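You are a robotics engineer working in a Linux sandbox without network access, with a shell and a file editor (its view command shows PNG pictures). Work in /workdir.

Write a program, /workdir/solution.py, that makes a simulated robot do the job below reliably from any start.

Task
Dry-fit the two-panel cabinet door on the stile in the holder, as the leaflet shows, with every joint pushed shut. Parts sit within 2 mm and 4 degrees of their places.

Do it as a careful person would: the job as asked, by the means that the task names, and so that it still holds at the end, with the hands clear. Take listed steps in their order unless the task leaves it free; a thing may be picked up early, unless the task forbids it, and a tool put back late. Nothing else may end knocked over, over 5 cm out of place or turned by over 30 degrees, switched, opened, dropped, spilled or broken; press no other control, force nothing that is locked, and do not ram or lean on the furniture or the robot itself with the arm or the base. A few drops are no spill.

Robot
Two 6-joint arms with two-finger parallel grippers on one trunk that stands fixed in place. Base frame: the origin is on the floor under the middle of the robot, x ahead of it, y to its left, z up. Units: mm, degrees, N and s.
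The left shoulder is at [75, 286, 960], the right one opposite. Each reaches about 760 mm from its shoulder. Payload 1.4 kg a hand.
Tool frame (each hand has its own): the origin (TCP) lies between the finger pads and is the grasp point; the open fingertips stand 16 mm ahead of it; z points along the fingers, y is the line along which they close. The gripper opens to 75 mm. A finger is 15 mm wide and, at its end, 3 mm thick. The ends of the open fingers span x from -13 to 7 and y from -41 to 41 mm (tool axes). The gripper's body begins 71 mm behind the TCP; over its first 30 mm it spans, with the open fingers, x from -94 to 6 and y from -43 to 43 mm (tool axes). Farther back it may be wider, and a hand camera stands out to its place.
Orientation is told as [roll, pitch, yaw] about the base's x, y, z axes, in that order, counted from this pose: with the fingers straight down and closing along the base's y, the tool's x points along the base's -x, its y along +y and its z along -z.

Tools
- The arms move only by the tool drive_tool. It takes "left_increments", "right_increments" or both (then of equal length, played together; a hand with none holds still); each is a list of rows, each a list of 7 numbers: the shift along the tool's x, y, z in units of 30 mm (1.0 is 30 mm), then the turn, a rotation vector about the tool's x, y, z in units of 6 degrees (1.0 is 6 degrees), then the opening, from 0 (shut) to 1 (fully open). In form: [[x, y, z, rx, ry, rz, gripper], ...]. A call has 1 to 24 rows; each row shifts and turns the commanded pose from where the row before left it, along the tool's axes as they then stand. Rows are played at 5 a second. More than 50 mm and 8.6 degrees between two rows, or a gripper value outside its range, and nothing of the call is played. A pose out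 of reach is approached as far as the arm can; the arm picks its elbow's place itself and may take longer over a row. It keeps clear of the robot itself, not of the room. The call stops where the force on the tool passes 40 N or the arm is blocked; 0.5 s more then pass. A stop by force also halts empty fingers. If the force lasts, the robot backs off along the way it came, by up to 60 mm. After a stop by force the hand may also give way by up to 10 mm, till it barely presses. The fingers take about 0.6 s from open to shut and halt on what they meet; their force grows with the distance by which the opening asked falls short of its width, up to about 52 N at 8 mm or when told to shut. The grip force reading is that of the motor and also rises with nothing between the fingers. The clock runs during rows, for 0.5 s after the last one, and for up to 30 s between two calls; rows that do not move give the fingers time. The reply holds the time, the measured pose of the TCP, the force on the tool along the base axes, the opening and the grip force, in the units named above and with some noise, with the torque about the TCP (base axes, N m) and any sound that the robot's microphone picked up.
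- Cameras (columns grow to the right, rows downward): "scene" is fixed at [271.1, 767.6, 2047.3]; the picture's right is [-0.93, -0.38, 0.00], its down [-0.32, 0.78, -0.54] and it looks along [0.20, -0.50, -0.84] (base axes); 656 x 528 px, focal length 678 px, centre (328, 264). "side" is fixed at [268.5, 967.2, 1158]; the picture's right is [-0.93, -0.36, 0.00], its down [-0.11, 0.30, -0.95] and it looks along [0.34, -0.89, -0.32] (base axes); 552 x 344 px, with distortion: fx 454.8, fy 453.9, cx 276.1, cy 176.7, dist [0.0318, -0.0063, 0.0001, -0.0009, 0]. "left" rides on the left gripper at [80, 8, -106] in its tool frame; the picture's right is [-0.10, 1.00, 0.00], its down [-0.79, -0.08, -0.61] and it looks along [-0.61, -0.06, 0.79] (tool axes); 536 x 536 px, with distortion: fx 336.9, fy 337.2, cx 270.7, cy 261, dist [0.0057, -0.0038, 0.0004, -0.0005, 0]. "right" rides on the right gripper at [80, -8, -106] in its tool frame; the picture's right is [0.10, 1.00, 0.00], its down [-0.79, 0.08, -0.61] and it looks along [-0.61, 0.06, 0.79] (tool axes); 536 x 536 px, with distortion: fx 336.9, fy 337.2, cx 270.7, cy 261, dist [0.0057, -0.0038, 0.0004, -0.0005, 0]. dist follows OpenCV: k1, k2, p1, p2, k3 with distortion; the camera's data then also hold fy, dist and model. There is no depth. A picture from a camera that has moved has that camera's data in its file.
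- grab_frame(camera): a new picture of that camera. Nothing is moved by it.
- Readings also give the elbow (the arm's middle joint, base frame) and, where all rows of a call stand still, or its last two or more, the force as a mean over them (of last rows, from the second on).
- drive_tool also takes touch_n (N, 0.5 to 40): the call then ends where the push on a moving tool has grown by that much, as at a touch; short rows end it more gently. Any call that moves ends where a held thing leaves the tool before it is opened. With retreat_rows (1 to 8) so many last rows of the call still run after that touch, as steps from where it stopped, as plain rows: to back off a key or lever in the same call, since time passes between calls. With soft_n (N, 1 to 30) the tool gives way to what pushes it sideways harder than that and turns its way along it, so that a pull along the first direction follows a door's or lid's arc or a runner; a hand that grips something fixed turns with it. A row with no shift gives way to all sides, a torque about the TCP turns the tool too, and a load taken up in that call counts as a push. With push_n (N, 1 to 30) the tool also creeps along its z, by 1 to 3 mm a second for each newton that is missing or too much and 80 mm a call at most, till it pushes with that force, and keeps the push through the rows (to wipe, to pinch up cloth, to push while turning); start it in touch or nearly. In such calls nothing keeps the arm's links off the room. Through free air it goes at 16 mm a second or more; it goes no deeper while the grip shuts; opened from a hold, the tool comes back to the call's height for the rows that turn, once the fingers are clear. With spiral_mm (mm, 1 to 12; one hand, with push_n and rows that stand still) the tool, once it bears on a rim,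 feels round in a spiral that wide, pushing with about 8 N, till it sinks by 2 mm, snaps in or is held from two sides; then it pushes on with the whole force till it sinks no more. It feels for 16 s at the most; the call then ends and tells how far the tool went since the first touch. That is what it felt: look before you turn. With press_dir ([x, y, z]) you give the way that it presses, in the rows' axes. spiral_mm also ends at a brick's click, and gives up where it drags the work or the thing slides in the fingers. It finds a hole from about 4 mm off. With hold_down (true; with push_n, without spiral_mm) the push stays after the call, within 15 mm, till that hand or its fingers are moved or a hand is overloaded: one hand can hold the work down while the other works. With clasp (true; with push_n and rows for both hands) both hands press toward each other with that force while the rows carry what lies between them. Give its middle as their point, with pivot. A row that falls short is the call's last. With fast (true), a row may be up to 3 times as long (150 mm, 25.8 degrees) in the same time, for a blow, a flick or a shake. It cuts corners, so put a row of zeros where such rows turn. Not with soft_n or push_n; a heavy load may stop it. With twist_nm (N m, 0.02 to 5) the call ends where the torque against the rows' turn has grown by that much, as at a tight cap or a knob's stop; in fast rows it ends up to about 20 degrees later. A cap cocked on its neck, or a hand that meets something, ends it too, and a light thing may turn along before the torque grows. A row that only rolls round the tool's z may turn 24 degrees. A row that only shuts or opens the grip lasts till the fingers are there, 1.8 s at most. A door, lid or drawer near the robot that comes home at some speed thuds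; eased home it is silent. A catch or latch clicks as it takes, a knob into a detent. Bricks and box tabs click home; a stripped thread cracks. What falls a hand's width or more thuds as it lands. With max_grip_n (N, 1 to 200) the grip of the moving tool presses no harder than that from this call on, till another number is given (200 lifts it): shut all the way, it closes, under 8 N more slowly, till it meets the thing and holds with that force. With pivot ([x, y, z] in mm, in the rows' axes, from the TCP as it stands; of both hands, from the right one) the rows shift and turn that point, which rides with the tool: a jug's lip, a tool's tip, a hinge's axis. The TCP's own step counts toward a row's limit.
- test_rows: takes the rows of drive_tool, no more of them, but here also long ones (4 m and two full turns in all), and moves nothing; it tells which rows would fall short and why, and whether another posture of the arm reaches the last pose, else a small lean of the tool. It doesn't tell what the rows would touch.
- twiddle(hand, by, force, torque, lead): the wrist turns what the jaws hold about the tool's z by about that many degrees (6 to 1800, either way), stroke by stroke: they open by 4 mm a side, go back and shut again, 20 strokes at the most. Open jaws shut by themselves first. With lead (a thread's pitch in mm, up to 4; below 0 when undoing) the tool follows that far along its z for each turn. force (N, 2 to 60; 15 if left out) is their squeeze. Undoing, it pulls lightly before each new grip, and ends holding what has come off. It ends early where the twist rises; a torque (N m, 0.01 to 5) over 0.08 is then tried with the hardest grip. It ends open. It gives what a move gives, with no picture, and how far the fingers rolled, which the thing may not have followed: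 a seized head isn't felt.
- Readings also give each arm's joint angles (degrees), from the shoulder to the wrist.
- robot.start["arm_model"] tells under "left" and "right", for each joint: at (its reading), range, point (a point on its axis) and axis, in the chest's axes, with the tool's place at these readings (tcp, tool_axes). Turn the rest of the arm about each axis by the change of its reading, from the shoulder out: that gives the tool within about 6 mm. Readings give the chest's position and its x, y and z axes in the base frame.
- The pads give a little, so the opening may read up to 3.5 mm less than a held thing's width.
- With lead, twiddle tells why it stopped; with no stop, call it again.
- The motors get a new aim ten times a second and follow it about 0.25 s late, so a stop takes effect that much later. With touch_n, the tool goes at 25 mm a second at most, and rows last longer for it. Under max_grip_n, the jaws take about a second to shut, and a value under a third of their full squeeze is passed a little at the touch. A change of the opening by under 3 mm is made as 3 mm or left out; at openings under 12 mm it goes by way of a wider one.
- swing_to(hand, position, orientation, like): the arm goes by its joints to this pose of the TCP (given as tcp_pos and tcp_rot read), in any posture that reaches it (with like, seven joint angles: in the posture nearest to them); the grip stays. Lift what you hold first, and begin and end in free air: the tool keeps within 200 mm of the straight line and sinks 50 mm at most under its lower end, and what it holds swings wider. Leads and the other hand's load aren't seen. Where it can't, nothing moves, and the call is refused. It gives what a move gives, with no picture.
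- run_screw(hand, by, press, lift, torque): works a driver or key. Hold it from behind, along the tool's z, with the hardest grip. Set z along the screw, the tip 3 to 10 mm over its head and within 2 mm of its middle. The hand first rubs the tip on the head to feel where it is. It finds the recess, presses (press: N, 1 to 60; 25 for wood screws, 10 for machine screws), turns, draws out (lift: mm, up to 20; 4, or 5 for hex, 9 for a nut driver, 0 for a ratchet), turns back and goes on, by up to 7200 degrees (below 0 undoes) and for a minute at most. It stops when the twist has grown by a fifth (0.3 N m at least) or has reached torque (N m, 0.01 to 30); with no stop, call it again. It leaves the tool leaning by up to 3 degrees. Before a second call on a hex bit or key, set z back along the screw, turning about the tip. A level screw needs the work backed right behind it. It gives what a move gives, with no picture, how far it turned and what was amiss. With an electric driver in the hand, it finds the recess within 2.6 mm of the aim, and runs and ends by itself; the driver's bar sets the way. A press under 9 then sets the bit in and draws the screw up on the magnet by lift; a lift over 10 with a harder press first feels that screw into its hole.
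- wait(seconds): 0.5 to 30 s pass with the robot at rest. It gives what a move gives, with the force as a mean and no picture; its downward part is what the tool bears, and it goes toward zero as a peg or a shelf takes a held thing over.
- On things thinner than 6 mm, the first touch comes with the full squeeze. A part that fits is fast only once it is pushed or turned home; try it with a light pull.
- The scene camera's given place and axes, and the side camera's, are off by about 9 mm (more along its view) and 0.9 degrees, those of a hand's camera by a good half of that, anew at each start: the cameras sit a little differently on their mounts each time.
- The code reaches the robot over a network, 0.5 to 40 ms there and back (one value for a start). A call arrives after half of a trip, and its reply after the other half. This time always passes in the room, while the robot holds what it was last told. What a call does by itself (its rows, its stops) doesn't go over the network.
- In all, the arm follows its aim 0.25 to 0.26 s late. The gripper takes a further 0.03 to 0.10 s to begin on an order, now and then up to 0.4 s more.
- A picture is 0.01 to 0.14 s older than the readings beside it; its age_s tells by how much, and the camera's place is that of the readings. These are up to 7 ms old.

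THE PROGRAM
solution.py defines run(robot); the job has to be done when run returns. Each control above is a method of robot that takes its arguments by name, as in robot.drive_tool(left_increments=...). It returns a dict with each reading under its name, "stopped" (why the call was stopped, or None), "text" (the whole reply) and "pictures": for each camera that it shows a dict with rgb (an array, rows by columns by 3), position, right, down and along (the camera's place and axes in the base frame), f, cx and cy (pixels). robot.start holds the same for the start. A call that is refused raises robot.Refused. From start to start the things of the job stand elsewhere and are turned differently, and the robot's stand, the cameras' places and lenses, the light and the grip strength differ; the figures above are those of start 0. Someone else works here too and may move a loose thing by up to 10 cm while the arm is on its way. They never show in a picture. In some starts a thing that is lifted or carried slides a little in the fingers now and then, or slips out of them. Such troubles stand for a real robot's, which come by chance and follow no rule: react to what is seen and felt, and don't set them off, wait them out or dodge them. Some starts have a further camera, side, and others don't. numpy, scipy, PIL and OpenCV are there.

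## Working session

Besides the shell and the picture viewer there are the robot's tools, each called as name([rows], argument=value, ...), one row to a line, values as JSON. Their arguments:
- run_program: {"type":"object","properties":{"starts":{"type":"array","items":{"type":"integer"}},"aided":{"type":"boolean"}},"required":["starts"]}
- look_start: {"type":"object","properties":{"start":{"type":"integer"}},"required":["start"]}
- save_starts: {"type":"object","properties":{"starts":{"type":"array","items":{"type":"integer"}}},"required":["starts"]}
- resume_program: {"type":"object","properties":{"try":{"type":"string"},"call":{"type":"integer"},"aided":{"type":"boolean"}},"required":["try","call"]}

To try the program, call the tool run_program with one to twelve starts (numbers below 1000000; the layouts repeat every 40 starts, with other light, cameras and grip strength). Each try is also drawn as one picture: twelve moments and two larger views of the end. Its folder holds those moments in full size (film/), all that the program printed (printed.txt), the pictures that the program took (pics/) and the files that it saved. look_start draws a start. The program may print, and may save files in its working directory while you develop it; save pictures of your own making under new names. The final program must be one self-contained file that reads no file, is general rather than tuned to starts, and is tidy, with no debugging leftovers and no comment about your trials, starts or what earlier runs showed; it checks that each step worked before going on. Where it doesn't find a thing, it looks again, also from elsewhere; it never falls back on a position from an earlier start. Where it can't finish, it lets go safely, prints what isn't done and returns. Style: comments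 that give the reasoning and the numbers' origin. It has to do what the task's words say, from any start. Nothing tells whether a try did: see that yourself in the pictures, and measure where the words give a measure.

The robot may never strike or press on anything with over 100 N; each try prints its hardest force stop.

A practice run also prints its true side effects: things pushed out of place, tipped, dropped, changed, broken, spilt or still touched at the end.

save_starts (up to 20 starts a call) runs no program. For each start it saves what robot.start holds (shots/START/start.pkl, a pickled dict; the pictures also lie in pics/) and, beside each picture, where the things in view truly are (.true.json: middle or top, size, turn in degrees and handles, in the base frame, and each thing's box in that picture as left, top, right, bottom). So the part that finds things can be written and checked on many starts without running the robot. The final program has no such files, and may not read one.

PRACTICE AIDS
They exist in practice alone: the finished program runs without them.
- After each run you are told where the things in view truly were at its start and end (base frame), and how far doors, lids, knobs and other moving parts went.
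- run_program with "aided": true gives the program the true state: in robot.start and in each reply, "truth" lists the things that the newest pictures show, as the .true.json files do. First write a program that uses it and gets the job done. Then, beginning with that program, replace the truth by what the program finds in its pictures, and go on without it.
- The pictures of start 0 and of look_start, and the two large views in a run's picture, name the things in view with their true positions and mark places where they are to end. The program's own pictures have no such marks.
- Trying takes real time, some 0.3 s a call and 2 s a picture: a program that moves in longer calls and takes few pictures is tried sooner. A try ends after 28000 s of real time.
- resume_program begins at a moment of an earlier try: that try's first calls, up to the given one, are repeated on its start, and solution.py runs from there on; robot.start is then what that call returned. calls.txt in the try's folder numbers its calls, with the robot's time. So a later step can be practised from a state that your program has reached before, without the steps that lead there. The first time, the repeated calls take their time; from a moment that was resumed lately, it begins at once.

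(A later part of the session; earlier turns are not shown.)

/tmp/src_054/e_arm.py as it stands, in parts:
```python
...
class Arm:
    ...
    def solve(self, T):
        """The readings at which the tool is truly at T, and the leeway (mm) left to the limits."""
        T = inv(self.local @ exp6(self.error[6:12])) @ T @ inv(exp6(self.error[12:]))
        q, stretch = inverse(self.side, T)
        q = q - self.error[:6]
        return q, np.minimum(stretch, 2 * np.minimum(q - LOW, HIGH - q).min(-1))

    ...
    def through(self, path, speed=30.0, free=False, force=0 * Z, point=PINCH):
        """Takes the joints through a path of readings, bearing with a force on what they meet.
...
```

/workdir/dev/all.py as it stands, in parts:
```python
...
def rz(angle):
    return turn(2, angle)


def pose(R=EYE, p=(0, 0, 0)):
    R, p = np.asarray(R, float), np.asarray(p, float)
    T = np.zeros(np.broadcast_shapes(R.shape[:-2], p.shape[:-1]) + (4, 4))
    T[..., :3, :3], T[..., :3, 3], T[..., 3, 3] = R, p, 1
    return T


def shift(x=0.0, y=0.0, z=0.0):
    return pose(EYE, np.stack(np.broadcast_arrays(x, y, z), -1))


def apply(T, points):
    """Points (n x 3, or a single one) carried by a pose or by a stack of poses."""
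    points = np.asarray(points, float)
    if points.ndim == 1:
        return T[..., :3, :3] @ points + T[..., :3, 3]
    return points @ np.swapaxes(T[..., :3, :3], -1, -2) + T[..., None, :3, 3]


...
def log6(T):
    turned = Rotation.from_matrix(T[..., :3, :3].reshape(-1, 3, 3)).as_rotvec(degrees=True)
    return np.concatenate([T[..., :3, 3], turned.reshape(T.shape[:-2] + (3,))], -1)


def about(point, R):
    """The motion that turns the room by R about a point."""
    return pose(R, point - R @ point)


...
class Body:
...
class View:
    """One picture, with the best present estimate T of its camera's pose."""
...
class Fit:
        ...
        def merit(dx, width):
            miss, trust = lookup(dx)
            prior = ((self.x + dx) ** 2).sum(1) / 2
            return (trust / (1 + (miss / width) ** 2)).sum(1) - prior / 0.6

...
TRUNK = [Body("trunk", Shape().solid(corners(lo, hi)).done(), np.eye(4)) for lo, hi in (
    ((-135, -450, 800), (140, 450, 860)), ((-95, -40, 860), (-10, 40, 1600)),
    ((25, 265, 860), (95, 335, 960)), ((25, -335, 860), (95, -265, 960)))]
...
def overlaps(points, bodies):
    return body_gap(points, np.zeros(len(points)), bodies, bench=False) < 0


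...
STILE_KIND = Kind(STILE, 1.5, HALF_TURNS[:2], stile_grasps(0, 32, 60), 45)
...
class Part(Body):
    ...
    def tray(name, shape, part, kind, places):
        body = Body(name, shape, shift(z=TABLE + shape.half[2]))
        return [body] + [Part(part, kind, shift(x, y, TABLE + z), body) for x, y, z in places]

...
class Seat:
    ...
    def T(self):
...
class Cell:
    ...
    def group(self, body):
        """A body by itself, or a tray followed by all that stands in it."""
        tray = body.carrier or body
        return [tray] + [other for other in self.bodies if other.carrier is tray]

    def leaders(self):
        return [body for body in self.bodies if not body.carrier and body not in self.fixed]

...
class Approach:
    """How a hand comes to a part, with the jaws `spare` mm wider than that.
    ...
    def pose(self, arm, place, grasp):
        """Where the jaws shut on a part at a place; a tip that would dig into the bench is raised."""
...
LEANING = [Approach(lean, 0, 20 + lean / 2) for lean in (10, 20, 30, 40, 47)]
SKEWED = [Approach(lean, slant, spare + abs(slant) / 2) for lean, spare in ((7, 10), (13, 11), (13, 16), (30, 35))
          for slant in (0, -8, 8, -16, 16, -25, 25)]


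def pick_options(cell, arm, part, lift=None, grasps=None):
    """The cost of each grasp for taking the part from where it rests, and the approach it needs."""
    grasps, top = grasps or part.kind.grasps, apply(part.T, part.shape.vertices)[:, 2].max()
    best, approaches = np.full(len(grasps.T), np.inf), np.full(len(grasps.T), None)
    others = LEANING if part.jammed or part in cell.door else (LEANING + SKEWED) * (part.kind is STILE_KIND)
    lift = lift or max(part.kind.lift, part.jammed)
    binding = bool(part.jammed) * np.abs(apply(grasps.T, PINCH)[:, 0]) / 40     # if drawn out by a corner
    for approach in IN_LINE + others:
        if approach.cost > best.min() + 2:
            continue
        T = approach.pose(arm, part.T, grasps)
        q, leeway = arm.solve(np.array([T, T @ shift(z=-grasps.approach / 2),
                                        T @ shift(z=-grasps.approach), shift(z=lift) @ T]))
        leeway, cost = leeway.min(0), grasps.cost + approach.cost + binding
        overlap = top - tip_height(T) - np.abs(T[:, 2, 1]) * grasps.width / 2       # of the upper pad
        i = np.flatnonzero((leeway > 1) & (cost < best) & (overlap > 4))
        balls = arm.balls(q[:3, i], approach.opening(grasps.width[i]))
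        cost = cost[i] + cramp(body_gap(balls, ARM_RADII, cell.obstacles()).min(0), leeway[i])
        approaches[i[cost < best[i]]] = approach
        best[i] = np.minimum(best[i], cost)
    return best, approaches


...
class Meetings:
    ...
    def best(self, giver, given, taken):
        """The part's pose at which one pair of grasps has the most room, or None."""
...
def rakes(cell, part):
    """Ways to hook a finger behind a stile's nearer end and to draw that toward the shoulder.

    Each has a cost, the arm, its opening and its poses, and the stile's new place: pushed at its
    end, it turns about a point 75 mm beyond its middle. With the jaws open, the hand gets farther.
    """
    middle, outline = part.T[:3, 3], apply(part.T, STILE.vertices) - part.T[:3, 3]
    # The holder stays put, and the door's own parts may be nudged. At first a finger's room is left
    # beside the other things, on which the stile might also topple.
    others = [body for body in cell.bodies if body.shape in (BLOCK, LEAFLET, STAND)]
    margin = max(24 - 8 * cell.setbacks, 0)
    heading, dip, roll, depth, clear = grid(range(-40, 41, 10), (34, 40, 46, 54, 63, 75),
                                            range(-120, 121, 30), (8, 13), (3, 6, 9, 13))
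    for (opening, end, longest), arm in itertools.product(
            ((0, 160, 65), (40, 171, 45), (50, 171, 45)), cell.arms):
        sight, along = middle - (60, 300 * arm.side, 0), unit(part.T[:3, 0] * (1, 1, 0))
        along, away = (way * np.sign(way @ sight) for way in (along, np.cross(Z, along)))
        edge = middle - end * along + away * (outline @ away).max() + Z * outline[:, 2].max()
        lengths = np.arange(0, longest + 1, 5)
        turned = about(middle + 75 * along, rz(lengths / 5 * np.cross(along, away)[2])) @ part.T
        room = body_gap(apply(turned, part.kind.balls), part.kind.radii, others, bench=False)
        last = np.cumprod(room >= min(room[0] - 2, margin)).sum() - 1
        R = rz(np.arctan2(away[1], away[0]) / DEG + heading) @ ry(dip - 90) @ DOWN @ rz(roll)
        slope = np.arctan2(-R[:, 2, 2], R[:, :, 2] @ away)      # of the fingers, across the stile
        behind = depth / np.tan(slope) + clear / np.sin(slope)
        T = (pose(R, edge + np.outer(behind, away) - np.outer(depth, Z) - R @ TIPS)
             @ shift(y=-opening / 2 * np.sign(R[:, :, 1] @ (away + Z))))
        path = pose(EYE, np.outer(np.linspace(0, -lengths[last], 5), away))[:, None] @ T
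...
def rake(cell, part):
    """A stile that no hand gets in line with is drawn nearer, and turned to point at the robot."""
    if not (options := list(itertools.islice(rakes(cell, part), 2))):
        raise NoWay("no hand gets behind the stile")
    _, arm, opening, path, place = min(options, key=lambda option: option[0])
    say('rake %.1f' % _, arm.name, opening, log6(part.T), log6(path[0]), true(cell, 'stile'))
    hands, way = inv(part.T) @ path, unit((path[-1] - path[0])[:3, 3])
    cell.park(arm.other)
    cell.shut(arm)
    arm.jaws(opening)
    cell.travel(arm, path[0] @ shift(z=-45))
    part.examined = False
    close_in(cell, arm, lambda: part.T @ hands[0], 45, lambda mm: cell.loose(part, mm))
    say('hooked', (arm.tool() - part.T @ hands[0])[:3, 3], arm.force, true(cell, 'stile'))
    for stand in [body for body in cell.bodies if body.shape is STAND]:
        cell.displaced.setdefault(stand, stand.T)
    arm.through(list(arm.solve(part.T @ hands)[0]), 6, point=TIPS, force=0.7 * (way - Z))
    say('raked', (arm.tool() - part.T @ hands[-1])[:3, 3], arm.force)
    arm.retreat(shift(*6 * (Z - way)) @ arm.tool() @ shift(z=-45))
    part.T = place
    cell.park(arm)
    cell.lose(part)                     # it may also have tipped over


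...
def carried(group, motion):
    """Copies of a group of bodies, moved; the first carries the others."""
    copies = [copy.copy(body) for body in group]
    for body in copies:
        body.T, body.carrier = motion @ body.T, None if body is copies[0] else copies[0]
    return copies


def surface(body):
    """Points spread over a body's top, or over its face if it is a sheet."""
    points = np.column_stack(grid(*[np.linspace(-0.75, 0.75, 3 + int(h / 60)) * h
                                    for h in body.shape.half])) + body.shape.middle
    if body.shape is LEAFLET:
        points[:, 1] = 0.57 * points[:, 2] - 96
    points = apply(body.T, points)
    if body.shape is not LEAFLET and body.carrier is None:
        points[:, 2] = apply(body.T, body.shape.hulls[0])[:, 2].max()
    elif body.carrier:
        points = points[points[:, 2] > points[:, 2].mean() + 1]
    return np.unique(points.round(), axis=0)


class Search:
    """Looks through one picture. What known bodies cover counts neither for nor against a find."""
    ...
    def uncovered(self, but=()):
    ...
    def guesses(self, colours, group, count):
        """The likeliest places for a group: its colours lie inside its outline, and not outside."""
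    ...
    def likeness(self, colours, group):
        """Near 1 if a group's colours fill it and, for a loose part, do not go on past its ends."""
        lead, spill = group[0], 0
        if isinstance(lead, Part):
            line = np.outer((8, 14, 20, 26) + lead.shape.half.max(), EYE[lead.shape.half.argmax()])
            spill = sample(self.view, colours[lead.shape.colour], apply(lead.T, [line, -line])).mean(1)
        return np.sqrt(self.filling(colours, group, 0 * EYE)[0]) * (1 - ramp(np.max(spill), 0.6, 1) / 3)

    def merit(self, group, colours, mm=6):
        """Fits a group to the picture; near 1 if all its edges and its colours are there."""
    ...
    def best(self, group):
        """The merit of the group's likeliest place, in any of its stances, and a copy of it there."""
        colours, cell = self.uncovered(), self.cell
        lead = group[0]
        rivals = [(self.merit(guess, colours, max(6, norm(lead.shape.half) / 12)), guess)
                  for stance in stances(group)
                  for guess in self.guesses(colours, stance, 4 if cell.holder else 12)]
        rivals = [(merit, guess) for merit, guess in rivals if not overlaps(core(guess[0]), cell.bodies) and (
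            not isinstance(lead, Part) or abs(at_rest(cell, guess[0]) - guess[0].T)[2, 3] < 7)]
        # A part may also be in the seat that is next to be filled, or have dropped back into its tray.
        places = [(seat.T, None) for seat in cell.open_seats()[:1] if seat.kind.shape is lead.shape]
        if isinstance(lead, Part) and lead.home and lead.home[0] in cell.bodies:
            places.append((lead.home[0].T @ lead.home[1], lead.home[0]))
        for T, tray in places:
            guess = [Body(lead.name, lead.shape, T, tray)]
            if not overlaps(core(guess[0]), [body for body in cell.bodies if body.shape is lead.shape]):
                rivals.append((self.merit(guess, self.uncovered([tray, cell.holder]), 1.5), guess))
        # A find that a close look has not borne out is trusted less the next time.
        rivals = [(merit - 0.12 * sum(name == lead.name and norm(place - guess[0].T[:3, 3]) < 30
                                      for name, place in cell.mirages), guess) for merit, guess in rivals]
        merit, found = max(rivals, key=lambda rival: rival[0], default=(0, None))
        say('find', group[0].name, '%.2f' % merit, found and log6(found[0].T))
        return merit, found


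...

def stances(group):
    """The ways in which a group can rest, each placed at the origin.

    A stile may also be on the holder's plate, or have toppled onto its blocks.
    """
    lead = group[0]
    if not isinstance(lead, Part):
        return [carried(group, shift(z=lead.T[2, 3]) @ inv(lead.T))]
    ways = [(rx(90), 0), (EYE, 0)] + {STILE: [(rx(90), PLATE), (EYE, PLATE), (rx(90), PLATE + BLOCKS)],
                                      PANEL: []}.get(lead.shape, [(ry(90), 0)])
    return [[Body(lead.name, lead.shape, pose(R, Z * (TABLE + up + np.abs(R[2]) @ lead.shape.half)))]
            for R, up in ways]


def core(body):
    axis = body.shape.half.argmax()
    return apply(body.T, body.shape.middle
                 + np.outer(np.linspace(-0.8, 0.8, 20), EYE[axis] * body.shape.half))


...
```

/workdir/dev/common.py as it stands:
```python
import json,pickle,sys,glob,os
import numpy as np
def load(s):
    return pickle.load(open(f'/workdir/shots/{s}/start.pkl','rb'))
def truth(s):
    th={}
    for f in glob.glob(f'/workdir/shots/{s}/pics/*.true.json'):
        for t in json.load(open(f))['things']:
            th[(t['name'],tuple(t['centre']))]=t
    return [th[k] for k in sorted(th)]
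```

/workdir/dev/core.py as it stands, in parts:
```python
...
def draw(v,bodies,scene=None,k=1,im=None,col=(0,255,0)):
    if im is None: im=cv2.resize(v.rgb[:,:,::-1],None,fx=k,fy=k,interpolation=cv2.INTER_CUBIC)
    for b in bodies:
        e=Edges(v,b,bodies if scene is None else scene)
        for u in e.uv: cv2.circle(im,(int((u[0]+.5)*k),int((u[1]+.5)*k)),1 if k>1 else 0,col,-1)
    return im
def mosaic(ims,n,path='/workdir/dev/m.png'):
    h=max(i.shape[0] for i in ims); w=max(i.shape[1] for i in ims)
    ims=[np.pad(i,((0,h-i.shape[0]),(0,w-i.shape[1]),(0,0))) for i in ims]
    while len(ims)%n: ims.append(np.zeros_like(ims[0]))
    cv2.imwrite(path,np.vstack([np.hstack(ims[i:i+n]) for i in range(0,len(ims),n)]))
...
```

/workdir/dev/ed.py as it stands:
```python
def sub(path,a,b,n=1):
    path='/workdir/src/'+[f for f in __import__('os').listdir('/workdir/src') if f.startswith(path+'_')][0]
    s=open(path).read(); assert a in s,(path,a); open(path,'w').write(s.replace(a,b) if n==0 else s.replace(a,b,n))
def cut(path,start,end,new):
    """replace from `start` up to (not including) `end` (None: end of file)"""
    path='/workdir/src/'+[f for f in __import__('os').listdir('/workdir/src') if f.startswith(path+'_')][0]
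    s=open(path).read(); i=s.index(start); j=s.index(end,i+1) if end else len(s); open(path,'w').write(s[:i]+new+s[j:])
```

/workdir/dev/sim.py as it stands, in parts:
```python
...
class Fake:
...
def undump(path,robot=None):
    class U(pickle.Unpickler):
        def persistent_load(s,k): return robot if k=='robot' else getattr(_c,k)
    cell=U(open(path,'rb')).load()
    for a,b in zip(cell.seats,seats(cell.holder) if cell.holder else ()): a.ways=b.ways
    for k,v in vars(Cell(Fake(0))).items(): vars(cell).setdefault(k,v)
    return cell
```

```bash
cd /workdir; PYTHONPATH=dev python3 - <<'E'
from ed import *
sub('i','''    Each has a cost, the arm, its opening and its poses, and the stile's new place: pushed at its
    end, it turns about a point 75 mm beyond its middle. With the jaws open, the hand gets farther.
''','''    Each has a cost, the arm, its opening and its poses, and the stile's new place: it turns about
    its far end, by a degree for every 6 mm. With the jaws open, the hand gets farther.
''')
sub('i','''about(middle + 75 * along, rz(lengths / 5 * np.cross(along, away)[2])) @ part.T''','''about(middle + 180 * along, rz(lengths / 6 * np.cross(along, away)[2])) @ part.T''')
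sub('h','''SKEWED = [Approach(lean, slant, spare + abs(slant) / 2) for lean, spare in ((7, 10), (13, 11), (13, 16), (30, 35))
          for slant in (0, -8, 8, -16, 16, -25, 25)]
''','''CRAMPED = [Approach(lean, 0, 5 + lean / 2) for lean in (30, 40, 47)] + [
    Approach(lean, slant, spare + abs(slant) / 2)
    for lean, spare in ((7, 10), (13, 11), (13, 16), (30, 35)) for slant in (0, -8, 8, -16, 16, -25, 25)]
''')
sub('h','''    others = LEANING if part.jammed or part in cell.door else (LEANING + SKEWED) * (part.kind is STILE_KIND)
''','''    stuck = part.jammed or part in cell.door
    others = LEANING if stuck else (LEANING + CRAMPED) * (part.kind is STILE_KIND)
''')
E
grep -n SKEWED -r src dev/*.py | head; cd dev; python3 t65.py; cat core.py | head -40
```

```text
dev/all.py:1650:SKEWED = [Approach(lean, slant, spare + abs(slant) / 2) for lean, spare in ((7, 10), (13, 11), (13, 16), (30, 35))
dev/all.py:1658:    others = LEANING if part.jammed or part in cell.door else (LEANING + SKEWED) * (part.kind is STILE_KIND)
dev/built.py:1624:SKEWED = [Approach(lean, slant, spare + abs(slant) / 2) for lean, spare in ((7, 10), (13, 11), (13, 16), (30, 35))
dev/built.py:1632:    for approach in IN_LINE + (LEANING + SKEWED) * (part.kind is STILE_KIND):
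054_start1014/state1214 [ 799. -204.  763.   -0.   -0. -105.] room [60, 60, 60] ['inf', 'inf']
   rake 2.3 right 40 45.0
054_start1014/state1214 [ 777. -197.  763.   -0.   -0. -112.] room [60, 60, 39] ['inf', '3.6 x63 l40 s0 sp25']
   rake 0.5 right 0 20.0
054_start1014/state1214 [ 767. -193.  763.   -0.   -0. -115.] room [60, 60, 26] ['inf', '2.7 x63 l30 s0 sp20']
   none

054_start1014/state1214 [ 776. -202.  763.   -0.   -0. -112.] room [60, 60, 40] ['inf', '3.6 x63 l40 s0 sp25']
   rake 0.5 right 0 25.0
054_start1014/state1214 [ 764. -196.  763.   -0.   -0. -116.] room [60, 60, 25] ['inf', '2.6 x63 l30 s0 sp20']
   none

054_start1014/state1214 [ 745. -191.  763.   -0.   -0. -122.] room [60, 60, 0] ['inf', '4.3 x2 l47 s0 sp28']
   none

054_start1025/state0056 [673. 193. 751. -68.  71. -72.] room [60, 60, 60] ['inf', 'inf']
   rake 0.3 left 0 65.0
054_start1025/state0056 [640. 191. 751. -73.  63. -64.] room [60, 60, 60] ['6.3 x-59 l13 s-25 sp23', 'inf']
   rake -0.1 left 0 65.0
054_start1025/state0056 [606. 183. 751. -77.  55. -55.] room [60, 60, 60] ['inf', 'inf']
   rake 1.6 left 50 45.0

import glob,sys,pickle,json,time,os
_src=''.join(open(f).read() for f in sorted(glob.glob('/workdir/src/[a-z]_*.py')))
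exec(compile(_src,'/workdir/dev/all.py','exec')); open('/workdir/dev/all.py','w').write(_src)
from common import load,truth
np.set_printoptions(precision=1,suppress=True,linewidth=170)
def draw(v,bodies,scene=None,k=1,im=None,col=(0,255,0)):
    if im is None: im=cv2.resize(v.rgb[:,:,::-1],None,fx=k,fy=k,interpolation=cv2.INTER_CUBIC)
    for b in bodies:
        e=Edges(v,b,bodies if scene is None else scene)
        for u in e.uv: cv2.circle(im,(int((u[0]+.5)*k),int((u[1]+.5)*k)),1 if k>1 else 0,col,-1)
    return im
def mosaic(ims,n,path='/workdir/dev/m.png'):
    h=max(i.shape[0] for i in ims); w=max(i.shape[1] for i in ims)
    ims=[np.pad(i,((0,h-i.shape[0]),(0,w-i.shape[1]),(0,0))) for i in ims]
    while len(ims)%n: ims.append(np.zeros_like(ims[0]))
    cv2.imwrite(path,np.vstack([np.hstack(ims[i:i+n]) for i in range(0,len(ims),n)]))
def truth_bodies(tr):
    B=[]
    for t in tr:
        sh={'door stile':STILE,'narrow rail':NARROW_RAIL,'wide rail':WIDE_RAIL,'door panel':PANEL,'tenon block':BLOCK,'panel stand':STAND,'beech tenon':TENON}.get(t['name'])
        if sh is None: continue
        c=list(t['centre'])
        if sh is STILE and t['tilt']==0: c[2]+=.5
        B.append(Body(t['name'],sh,pose(rz(t['yaw'])@rx(90 if t['tilt']==90 else 0),c)))
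    return B
```

```bash
cd /workdir; ls runs/054_start1014/pics | tail -20; ./trc 1014 | sed -n '/\] rake 0.1/,$p' | cut -c1-170 | head -50; grep -l "pics" dev/t*.py | tail -3; cat dev/t63.py | head -30
```

```text
971_left.json
971_left.png
972_right.json
972_right.png
974_left.json
974_left.png
975_left.json
975_left.png
976_right.json
976_right.png
981_left.json
981_left.png
988_left.json
988_left.png
989_left.json
989_left.png
990_right.json
990_right.png
993_left.json
993_left.png
[1256] rake 0.1 right 0 [745. -191.3 763.1 0. -0.3 -121.5] [679.2 -346. 788. 25.6 135. 18.3] []
[1260] look L267 ['right'] True sup 0.97/206 | stile 0.97/206 [0.4 -1.8 0. -0. -0.1 -0.1] cam 0.2/0.1 0.7s
[1262] look L268 ['right'] True sup 0.98/170 | stile 0.98/170 [-0.2 2.3 0. -0.1 -0. 0.] cam 0.7/0.2 0.6s
[1264] hooked [-0.2 -0.6 -1.] [-3.8 0.9 0.5] []
[1265] raked [9.4 -6.1 6.5] [3.7 -2.2 0.4]
[1269] still stand 0.48 1.0
[1269] find stile 0.22 [746.6 -225.4 750.6 45.6 -97.4 -97.4]
[1272] look L269 ['left'] True sup 0.74/666 cam 1.2/0.2 0.3s
[1272] find stile 0.30 [749. -262.3 751.4 48.3 -94.8 -94.8]
[1274] look L270 ['left'] True sup 0.75/643 cam 0.6/0.1 0.2s
[1274] find stile 0.57 [769.9 -241.7 749.1 48.2 -94.8 -94.9]
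[1279] look L271 ['right'] True sup 0.76/128 cam 1.1/0.3 0.1s
[1279] ev 18 margin 9.2 [180. 10. 22.5]
[1279] examine stile right share 0.71/61 like 0.00 [766.7 -233.2 744.6 -17.1 32.5 -123.4]
[1279] show L272
[1284] look L273 ['left'] True sup 0.79/119 cam 2.9/0.4 0.1s
[1284] ev 64 margin 36.7 [180. 10. 22.5]
[1284] examine stile left share 0.82/162 like 0.52 [752.7 -227.9 754.9 34. -65.8 -111.2]
[1284] show L274
[1289] look L275 ['right'] False sup 1.00/6 cam 0.0/0.0 0.2s
[1289] ev -31 margin 21.0 [180. 10. 22.5]
[1289] examine stile right share 0.21/177 like 0.34 [750.4 -228.7 747.9 -58.9 114.7 -77.8]
[1289] show L276
[1292] look L277 ['right'] True sup 0.93/22 cam 0.5/0.1 0.1s
[1292] ev -1 margin 3.9 [180. 10. 22.5]
[1292] examine stile right share 0.39/162 like 0.00 [753.5 -230.4 747.7 -49.9 97.5 -93.1]
[1292] show L278
[1295] still stand 0.47 1.0
[1295] find stile 0.21 [359.5 -287. 762.7 -0. 0. -89.7]
[1298] look L279 ['left'] True sup 0.74/663 cam 1.4/0.2 0.3s
[1298] find stile 0.33 [701.5 -265.2 749.4 48.7 -94.5 -94.6]
[1300] look L280 ['left'] True sup 0.75/646 cam 0.5/0.1 0.2s
[1300] find stile 0.47 [686.6 -353.3 749.5 48.4 -94.6 -94.7]
[1302] look L281 ['left'] True sup 0.70/366 cam 1.1/0.4 0.2s
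[1302] find stile 0.44 [678. 674.4 762.4 0. -0. 179.9]
[1304] look L282 ['left'] True sup 0.74/502 cam 0.9/0.3 0.2s
[1304] find stile 0.20 [700.5 -254.4 749.4 56.8 -85.9 -85.9]
[1308] look L283 ['right'] True sup 0.79/396 cam 0.3/0.2 0.1s
[1308] find stile 0.27 [722.4 -535. 762.8 -0. -0. -179.6]
[1310] look L284 ['right'] True sup 0.81/202 cam 1.0/0.2 0.1s
[1310] find stile 0.10 [641.1 86.1 949.5 126.9 -126.7 -0.7]
[1312] look L285 ['right'] False sup 0.00/0 cam 0.0/0.0 0.1s
[1312] ev 12 margin 30.2 [180. 10. 22.5]
[1312] examine stile right share 0.43/389 like 0.22 [648.8 -321.6 758.3 26.9 -42. -116.3]
[1312] show L286
[1317] look L287 ['left'] True sup 0.71/140 cam 0.1/0.1 0.1s
[1317] ev -6 margin 2.1 [180. 10. 22.5]
[1317] examine stile left share 0.36/195 like 0.39 [664.1 -347.2 744.7 -12.4 24.7 -123.6]
[1317] show L288
[1321] look L289 ['right'] True sup 0.92/15 cam 0.5/0.2 0.1s
dev/t61.py
dev/t62.py
dev/tab.py
from sim import *
import core,glob,json
core.say=lambda *a: None
run='/workdir/runs/054_start1017'
cell=undump(run+'/state0672.pkl',Fake(0))
seat=cell.open_seats()[0]; arm=cell.right; part=[b for b in cell.bodies if b.shape is PANEL and b.carrier][0]
G=exp6(np.array([37.8,-0.2,26.7,135.3,-0.5,-118.6]))
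print('grasp',G.round(2))
arm.local=np.eye(4)
class P: pass
c,ways=seat_options(cell,arm,part,seat,Grasps(G[None],np.array([5.]),np.zeros(1),part.kind.way_out(G[None])))
way=ways[0]; print(c,way.lean,way.hold,way.flip.round())
arm.grasp=G; arm.gripped=5; way.hold=133.4
rail=seat.rails[1].part; print(rail.T[:3,3])
def gap(T,op):
    q,l=arm.solve(T); b=arm.balls(q,op); g=[body_gap(b[i:i+1],ARM_RADII[i:i+1],[rail],bench=False) for i in range(len(b))]; i=int(np.argmin(g)); return round(float(g[i]),1),i,b[i].round(),ARM_RADII[i],round(float(l)),q.round()
print('lean',gap(way.tool(G,133,14),5))
upright = shift(z=way.hold) @ way.tool(arm.grasp, 0, -1)
angles, near_tip = np.arange(0, 41, 5), apply(upright, 16 * Z) - X * arm.gripped / 2
forks = 5 + arm.gripped * np.cos(angles * DEG) + (part.kind.way_out(arm.grasp) - 10) * np.sin(angles * DEG)
goals = (tipped(upright, unit(np.cross(upright[:3, 2], X)), angles[:, None], near_tip) @ shift(y=(forks - arm.gripped) / 2 * np.sign(upright[0, 1])))
for a,g,f in list(zip(angles,goals,forks))[:4]: print(a,g[:3,3].round(),gap(g,f),gap(g,50)[0], apply(g@arm.mount,0*Z).round())
print(HAND_BALLS.round())
```

```bash
cd /workdir; PYTHONPATH=dev python3 - <<'E'
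from ed import *
cut('k','def stances(group):','def core(body):','''def stances(group, upset):
    """The ways in which a group can rest, each placed at the origin.

    A stile may also be on the holder's plate or on its blocks and, once something has been upset,
    lean against a tray.
    """
    lead = group[0]
    if not isinstance(lead, Part):
        return [carried(group, shift(z=lead.T[2, 3]) @ inv(lead.T))]
    ways = [(rx(90), 0), (EYE, 0)]
    if lead.shape is STILE:
        ways += [(rx(90), PLATE), (EYE, PLATE), (rx(90), PLATE + BLOCKS)]
        ways += [(rx(30), 0), (rx(-30), 0)] * upset
    elif lead.shape is not PANEL:
        ways += [(ry(90), 0)]
    return [[Body(lead.name, lead.shape, pose(R, Z * (TABLE + up + np.abs(R[2]) @ lead.shape.half)))]
            for R, up in ways]


''')
sub('k','for stance in stances(group)\n','for stance in stances(group, cell.setbacks > 0)\n')
sub('k','''        points[:, 2] = apply(body.T, body.shape.hulls[0])[:, 2].max()
''','''        axis = np.abs(body.T[2, :3]).argmax()
        up = body.T[:3, axis] * np.sign(body.T[2, axis])
        points += np.outer((apply(body.T, body.shape.hulls[0]) @ up).max() - points @ up, up)
''')
E
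cat dev/t62.py | head -20; grep -n "class View" -A28 src/c_vision.py; ls runs/054_start1014/pics | grep scene | sort -n | tail -12; cat runs/054_start1014/pics/$(ls runs/054_start1014/pics | grep scene.json | sort -n | tail -1)
```

```text
from sim import *
import core,glob,json,sys,re
core.say=lambda *a: None
def pic(p):
    d=json.load(open(p+'.json')); d['rgb']=cv2.imread(p+'.png')[:,:,::-1].copy(); return d
rows=[]
for run in sorted(glob.glob('/workdir/runs/053_*')):
    sts=sorted(glob.glob(run+'/state*.pkl')); calls=open(run+'/calls.txt').readlines()
    g=[sum('grab_frame' in l for l in calls[:int(s[-8:-4])+1]) for s in sts]
    cell=undump(sts[1],Fake(0)); part=cell.door[0]
    for f in sorted(glob.glob(run+'/pics/*json'))[g[1]+4:g[3]+4:2]:
        name=f.split('_')[-1][:-5]
        if name not in('left','right'): continue
        arm=getattr(cell,name); v=View(pic(f[:-5]))
        q,_=inverse(arm.side,v.T@inv(camera_mount(arm.side))); arm.local=np.eye(4); arm.q=q; arm.width=30
        v.T=arm.tool(q)@arm.mount; v.screens=[arm.screen()]
        half=STILE.half
        strips=apply(part.T,np.outer(np.linspace(-.85,.85,40),X*half)+Z*half+np.outer((-6.8,6.8,-2,0,2),Y)[:,None])
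        if v.shows(strips[3]).mean()<.3: continue
        fit=Fit([v],cell.fixed,cell.bodies,[in_space(v,4,1)],25); sh,ln=fit.support()
7:class View:
8-    """One picture, with the best present estimate T of its camera's pose."""
9-
10-    def __init__(self, picture):
11-        self.rgb = picture["rgb"]
12-        self.f = np.array([picture["f"], picture.get("fy", picture["f"])])
13-        self.centre = np.array([picture["cx"], picture["cy"]]) - 0.5
14-        self.dist = np.array(picture.get("dist", np.zeros(5)), float)
15-        u, _, v = np.linalg.svd(np.array([picture[k] for k in ("right", "down", "along")]).T)
16-        self.T = pose(u @ v, picture["position"])
17-        self.screens = []               # parts of the robot that may stand in the way
18-        # Brightness and two colour differences: shaded wood is no brighter than the bench,
19-        # but warmer.
20-        r, g, b = cv2.split(cv2.GaussianBlur(self.rgb.astype(np.float32), (0, 0), 0.7))
21-        self.channels = cv2.merge([(r + g + b) / 3, r - b, (r + b) / 2 - g])
22-        self.slopes = [cv2.Sobel(self.channels, -1, *d, scale=1 / 8) for d in ((1, 0), (0, 1))]
23-        # In the shade all contrasts shrink with the brightness.
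24-        self.gain = 180 / (30 + np.minimum(cv2.blur(self.channels[..., 0], (7, 7)), 170))
25-
26-    def project(self, points):
27-        Q = (points - self.T[:3, 3]) @ self.T[:3, :3]
28-        depth = np.maximum(Q[..., 2], 1.0)
29-        x, y = Q[..., 0] / depth, Q[..., 1] / depth
30-        r = np.minimum(x * x + y * y, 2)
31-        k1, k2, p1, p2, _ = self.dist
32-        k = 1 + k1 * r + k2 * r * r
33-        return np.stack([x * k + 2 * p1 * x * y + p2 * (r + 2 * x * x),
34-                         y * k + 2 * p2 * x * y + p1 * (r + 2 * y * y)], -1) * self.f + self.centre
35-
1414_scene.json
1414_scene.png
1446_scene.json
1446_scene.png
1474_scene.json
1474_scene.png
1507_scene.json
1507_scene.png
1533_scene.json
1533_scene.png
1565_scene.json
1565_scene.png
{"position": [491.9, 895.7, 1608.7], "right": [-0.9561, -0.2931, 0.0], "down": [-0.2116, 0.6901, -0.6921], "along": [0.2029, -0.6617, -0.7218], "f": 498.9, "cx": 328.0, "cy": 264.0, "age_s": 0.038}
```

```bash
cd /workdir/dev; cat > t66.py <<'E'
from sim import *
import core,glob,json,sys,re
core.say=lambda *a: print(*a)
def pic(p):
    d=json.load(open(p+'.json')); d['rgb']=cv2.imread(p+'.png')[:,:,::-1].copy(); return d
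run='/workdir/runs/054_start1014'
cell=undump(run+'/state1355.pkl',Fake(0))
print([g[0].name for g in cell.missing],[(b.name,b.T[:3,3].round()) for b in cell.leaders()])
fs=sorted(glob.glob(run+'/pics/*scene.json'),key=lambda f:int(f.split('/')[-1].split('_')[0]))
for f in fs[-4:-2]:
    v=View(pic(f[:-5])); v.T=cell.scene; v.screens=list(TRUNK)
    for cell.setbacks in (0,1):
        cell.mirages=[]; t=time.time()
        m,g=Search(cell,v).best([gr for gr in cell.missing if gr[0].name=='stile'][0]); print(time.time()-t)
mosaic([draw(v,g,cell.bodies+g,2)],1)
E
python3 t66.py
```

```text
['stile'] [('leaflet', array([930., 377., 754.])), ('block', array([ 486., -240.,  750.])), ('stand', array([ 639., -246.,  754.]))]
find stile 0.20 [ 359.6 -286.8  762.7   -0.     0.   -89.7]
3.0586299896240234
find stile 0.20 [ 359.6 -286.8  762.7   -0.     0.   -89.7]
4.6425464153289795
find stile 0.20 [ 359.6 -286.9  762.7   -0.     0.   -89.7]
3.413579225540161
find stile 0.20 [ 359.6 -286.9  762.7   -0.     0.   -89.7]
4.5539727210998535
```

View /workdir/dev/m.png

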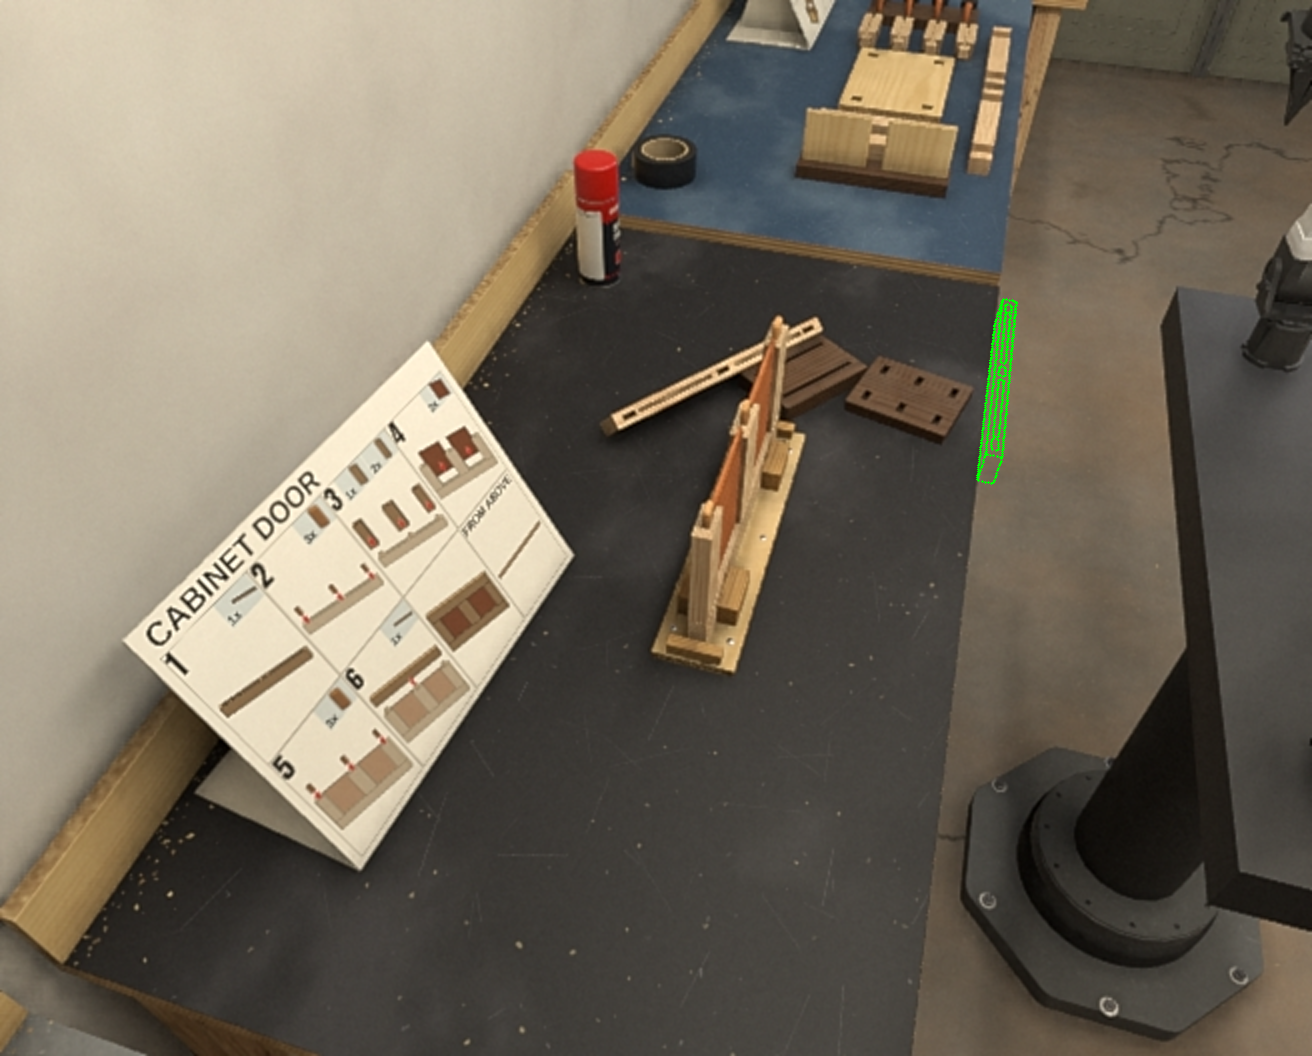

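```bash
cd /workdir/dev; cat >> t66.py <<'E'
S=Search(cell,v); col=S.uncovered(); gr=[gr for gr in cell.missing if gr[0].name=='stile'][0]
ims=[]
for st in stances(gr,True)[-2:]:
    for g in S.guesses(col,st,4):
        p=log6(g[0].T).round(); m=S.merit(g,col,15); print(p,'%.2f'%m,log6(g[0].T).round(),overlaps(core.core(g[0]),cell.bodies))
for tilt in (-45,-30,-15,15,30,45):
    g=[Body('stile',STILE,pose(rz(-126)@rx(tilt),(734,-186,764)))]
    m=S.merit(g,col,15); print(tilt,'%.2f'%m,'%.2f'%S.likeness(col,g),log6(g[0].T).round(),g[0].T[:3,2].round(2),overlaps(core.core(g[0]),cell.bodies)); ims.append(draw(v,g,cell.bodies+g,4)[550:950,1150:1800])
mosaic(ims,2)
E
python3 t66.py | tail -16; grep -i "stile" ../runs/054_start1014/printed.txt | head
```

```text
find stile 0.20 [ 359.6 -286.9  762.7   -0.     0.   -89.7]
4.4761857986450195
[ 724. -210.  764.   16.  -33. -124.] 0.63 [ 733. -186.  764.   17.  -33. -122.] True
[ 736. -186.  764.   16.  -33. -124.] 0.64 [ 733. -184.  765.   17.  -33. -122.] True
[ 760. -162.  764.   17.  -32. -120.] 0.54 [ 751. -159.  764.   17.  -33. -122.] True
[ 772. -138.  764.   17.  -32. -120.] 0.45 [ 766. -139.  765.   17.  -33. -122.] True
[ 724. -174.  764.  -17.   32. -120.] 0.49 [ 728. -179.  765.  -17.   33. -122.] True
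[ 712. -198.  764.  -17.   32. -120.] 0.47 [ 722. -189.  764.  -17.   33. -122.] True
[ 748. -138.  764.  -17.   32. -120.] 0.36 [ 755. -142.  765.  -17.   33. -122.] True
[ 772. -102.  764.  -17.   32. -120.] 0.31 [ 781. -105.  765.  -17.   33. -121.] True
-45 0.05 0.30 [ 725. -193.  764.  -25.   49. -118.] [ 0.6 -0.4  0.7] True
-30 0.48 0.88 [ 725. -186.  764.  -17.   33. -122.] [ 0.4 -0.3  0.9] True
-15 0.38 0.89 [ 720. -174.  763.   -8.   16. -125.] [ 0.2 -0.1  1. ] True
15 0.59 0.89 [ 729. -179.  764.    8.  -16. -125.] [-0.2  0.1  1. ] True
30 0.64 0.89 [ 734. -184.  764.   17.  -33. -122.] [-0.4  0.3  0.9] True
45 0.76 0.89 [ 739. -189.  764.   25.  -49. -118.] [-0.6  0.4  0.7] True
```

View /workdir/dev/m.png

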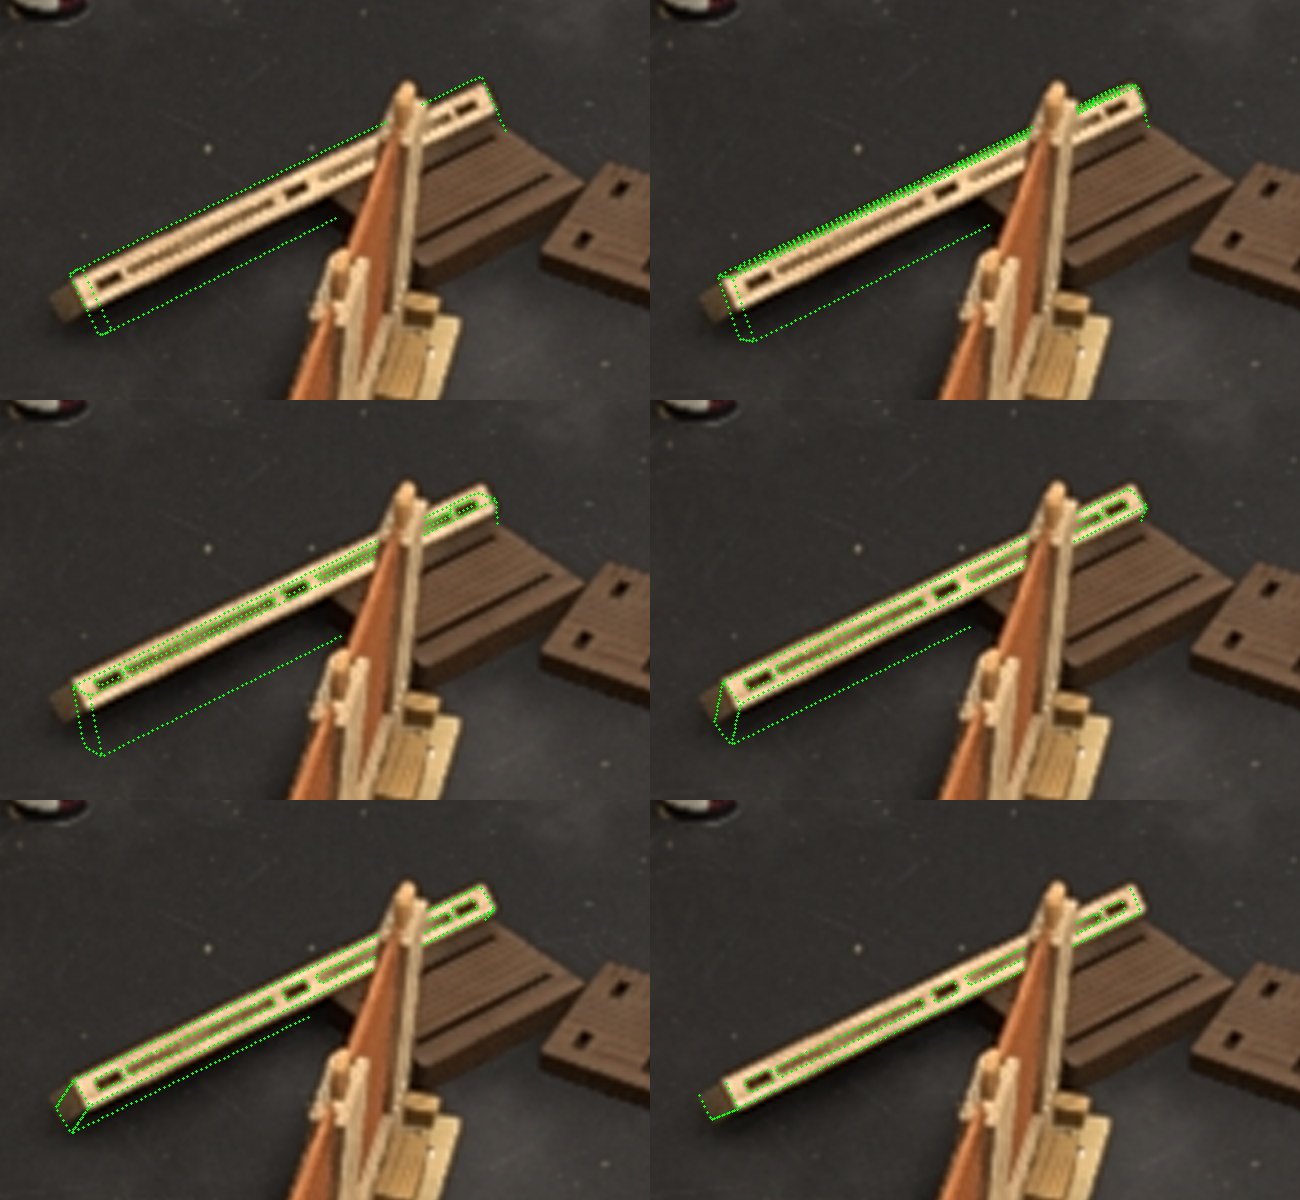

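```bash
cd /workdir; PYTHONPATH=dev python3 - <<'E'
from ed import *
sub('k','[(rx(30), 0), (rx(-30), 0)] * upset','[(rx(38), 0), (rx(-38), 0)] * upset')
sub('i','''        cell.displaced.setdefault(stand, stand.T)
    arm.through(list(arm.solve(part.T @ hands)''','''        cell.displaced.setdefault(stand, stand.T)       # the stile may push it along
        stand.examined = False
    arm.through(list(arm.solve(part.T @ hands)''')
E
grep -n "def first_hit" -A22 src/b_shapes.py; grep -n "def overlaps" -A10 src/*.py; ./trc 1014 | sed -n '/===== middle rail/,/===== left panel\|===== right panel/p' | cut -c1-210 | grep -n -B3 -A3 SETBACK | head -70; cat src/e_arm.py | sed -n 1,60p
```

```text
src/d_hand.py:158:def overlaps(points, bodies):
src/d_hand.py-159-    return body_gap(points, np.zeros(len(points)), bodies, bench=False) < 0
54-[517] down [0.2 -0.8 18.1 0.2 -0.8 18.1] [-0.3 -0.2 0.2]
55-[521] look L125 ['left', 'right'] False sup 0.66/295 | rail 0.74/131 [0. 0. 0. 0. 0. 0.] | stile 0.43/62 [0. 0. 0. 0. 0. 0.] | rail 0.25/7 [0. 0. 0. 0. 0. 0.] | rail 0.41/46 [0. 0. 0. 0. 0. 0.] | rail 0.38/53 [
56-[521] PRINT setback: the rail is not where it should be
57:[521] SETBACK the rail is not where it should be
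58-[528] ===== right rail
59-[533] groove rail -1 29 [82.8 80.6 85.1 80.4 84.4] 0.98
60-[533] check grip [75.4] [-0.2 -0.1 0.3 -0.3 0.2 -0.1]
--
73-[555] down [-1.2 -1.5 19.5 -1.2 -1.5 19.4] [1.5 -0.9 0.7]
74-[559] look L132 ['left', 'right'] False sup 0.66/292 | rail 0.73/129 [0. 0. 0. 0. 0. 0.] | stile 0.42/62 [0. 0. 0. 0. 0. 0.] | rail 0.36/7 [0. 0. 0. 0. 0. 0.] | rail 0.39/44 [0. 0. 0. 0. 0. 0.] | rail 0.38/51 [
75-[559] PRINT setback: the rail is not where it should be
76:[559] SETBACK the rail is not where it should be
77-[566] ===== right rail
78-[571] groove rail -1 30 [89. 89.4 93. 88.2 89.4] 0.99
79-[571] check grip [75.] [-0.4 -0.1 0.1 -0.4 0.3 -0.2]
--
105-[627] down [0.2 -0.8 18.7 0.2 -0.7 18.7] [-0.5 0.4 0.3]
106-[631] look L145 ['left', 'right'] False sup 0.66/295 | rail 0.72/130 [0. 0. 0. 0. 0. 0.] | stile 0.44/63 [0. 0. 0. 0. 0. 0.] | rail 0.26/7 [0. 0. 0. 0. 0. 0.] | rail 0.42/46 [0. 0. 0. 0. 0. 0.] | rail 0.40/53 [
107-[631] PRINT setback: the rail is not where it should be
108:[631] SETBACK the rail is not where it should be
109-[638] ===== right rail
110-[643] groove rail -1 29 [88.5 85.2 90.6 85.9 88.9] 0.99
111-[643] check grip [74.6] [0.1 -0. -0.2 -0.2 0.1 -0.1]
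--
124-[666] down [-0.2 -1.8 19.4 -0.2 -1.9 19.2] [-1.6 1.7 -0.2]
125-[670] look L152 ['left', 'right'] False sup 0.67/283 | rail 0.72/126 [0. 0. 0. 0. 0. 0.] | stile 0.43/57 [0. 0. 0. 0. 0. 0.] | rail 0.50/6 [0. 0. 0. 0. 0. 0.] | rail 0.37/40 [0. 0. 0. 0. 0. 0.] | rail 0.39/47 [
126-[670] PRINT setback: the rail is not where it should be
127:[670] SETBACK the rail is not where it should be
128-[677] ===== right rail
129-[682] groove rail -1 30 [89.1 87.3 93.7 87.7 89.7] 1.00
130-[682] check grip [76.3] [-0.2 -0.1 0.2 -0.7 0.1 -0.3]


# ---------------------------------------------------------------------------
# One arm: where it truly is, and how to make its soft joints go where they should
# ---------------------------------------------------------------------------

# The joints act like springs to their aims (N m a degree) and trail them by their friction
# (degrees); both follow from the torques and lags that the readings show.
STIFFNESS = np.array([80, 80, 80, 10, 10, 10]) * DEG
FRICTION = np.array([0.15, 0.42, 0.12, 0.1, 0.15, 0.15])
# Weights that the motors do not allow for may hang at these points: the link, then x, y and z.
BURDENS = np.array([(1, 0, 0, 200), (2, -60, 0, 200), (3, 0, 0, 74), (6, 0, 0, 0), (6, -90, 0, -100),
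                    (6, 50, 40, -100), (6, 50, -40, -100)])
# How far the readings may be off: six joint zeros, the shoulder's pose, the tool's pose.
DOUBT = np.array([1.5, 1.5, 1.5, 4, 2, 2, 25, 22, 10, 1, 1, 1.2, 1.5, 1.5, 1.5, 0.6, 0.6, 0.6])
WOBBLE = np.array([1.0, 1.0, 1.0, 0.25, 0.25, 0.25])     # what that model leaves unexplained
LONGEST_LEAD = 215.0                    # with its aim 240 mm ahead, the arm counts as blocked


class Setback(Exception):
    """A step went wrong in a way that a fresh look and another attempt may mend."""


class NoWay(Setback):
    """A move could not be planned; nothing has moved."""


class Arm:
    def __init__(self, robot, name):
        self.robot, self.name, self.side = robot, name, 1 if name == "left" else -1
        self.mount, self.mounted = camera_mount(self.side), False      # whether that was measured
        self.error, self.doubt, self.sightings = np.zeros(18), np.diag(DOUBT), []
        self.local = np.eye(4)          # what the newest picture adds to the model
        # Why the joints lag: the burdens (N), each joint's friction and the rest (degrees).
        self.causes = np.concatenate([np.zeros(7), FRICTION, np.zeros(6)])
        self.cause_doubt = np.diag(np.concatenate([np.full(7, 1.5), FRICTION / 2, np.full(6, 0.15)]) ** 2)
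        self.opening, self.squeeze = OPEN, 200
        self.held = self.grasp = None   # the part in the jaws, and the tool's pose in its frame
        self.gripped = 0.0              # the part's width between the jaws
        self.failures = 0               # setbacks with the present grasp
        self.adrift = True              # whether the robot may aim elsewhere than `aim`
        self.other = self.parked = None     # the other arm, and the posture in which this one waits
        self.read(robot.start)
        self.aim = self.q

    def read(self, reply):
        def get(key):
            return np.array(reply[f"{self.name}_{key}"], float)

        roll, pitch, yaw = get("tcp_rot")
        joints = np.delete(get("joint angles"), 2)
        # The pose is told more finely than the angles, but is ambiguous near a stretched arm.
        fine, _ = inverse(self.side, pose(rz(yaw) @ ry(pitch) @ rx(roll) @ DOWN, get("tcp_pos")))
        self.q = fine if np.abs(fine - joints).max() < 0.5 else joints
        self.width, self.force = float(get("grip_width")), get("wrist_force")
        self.carry()

    def slipped(self):
        return self.held and self.width < self.gripped - 4.5
```

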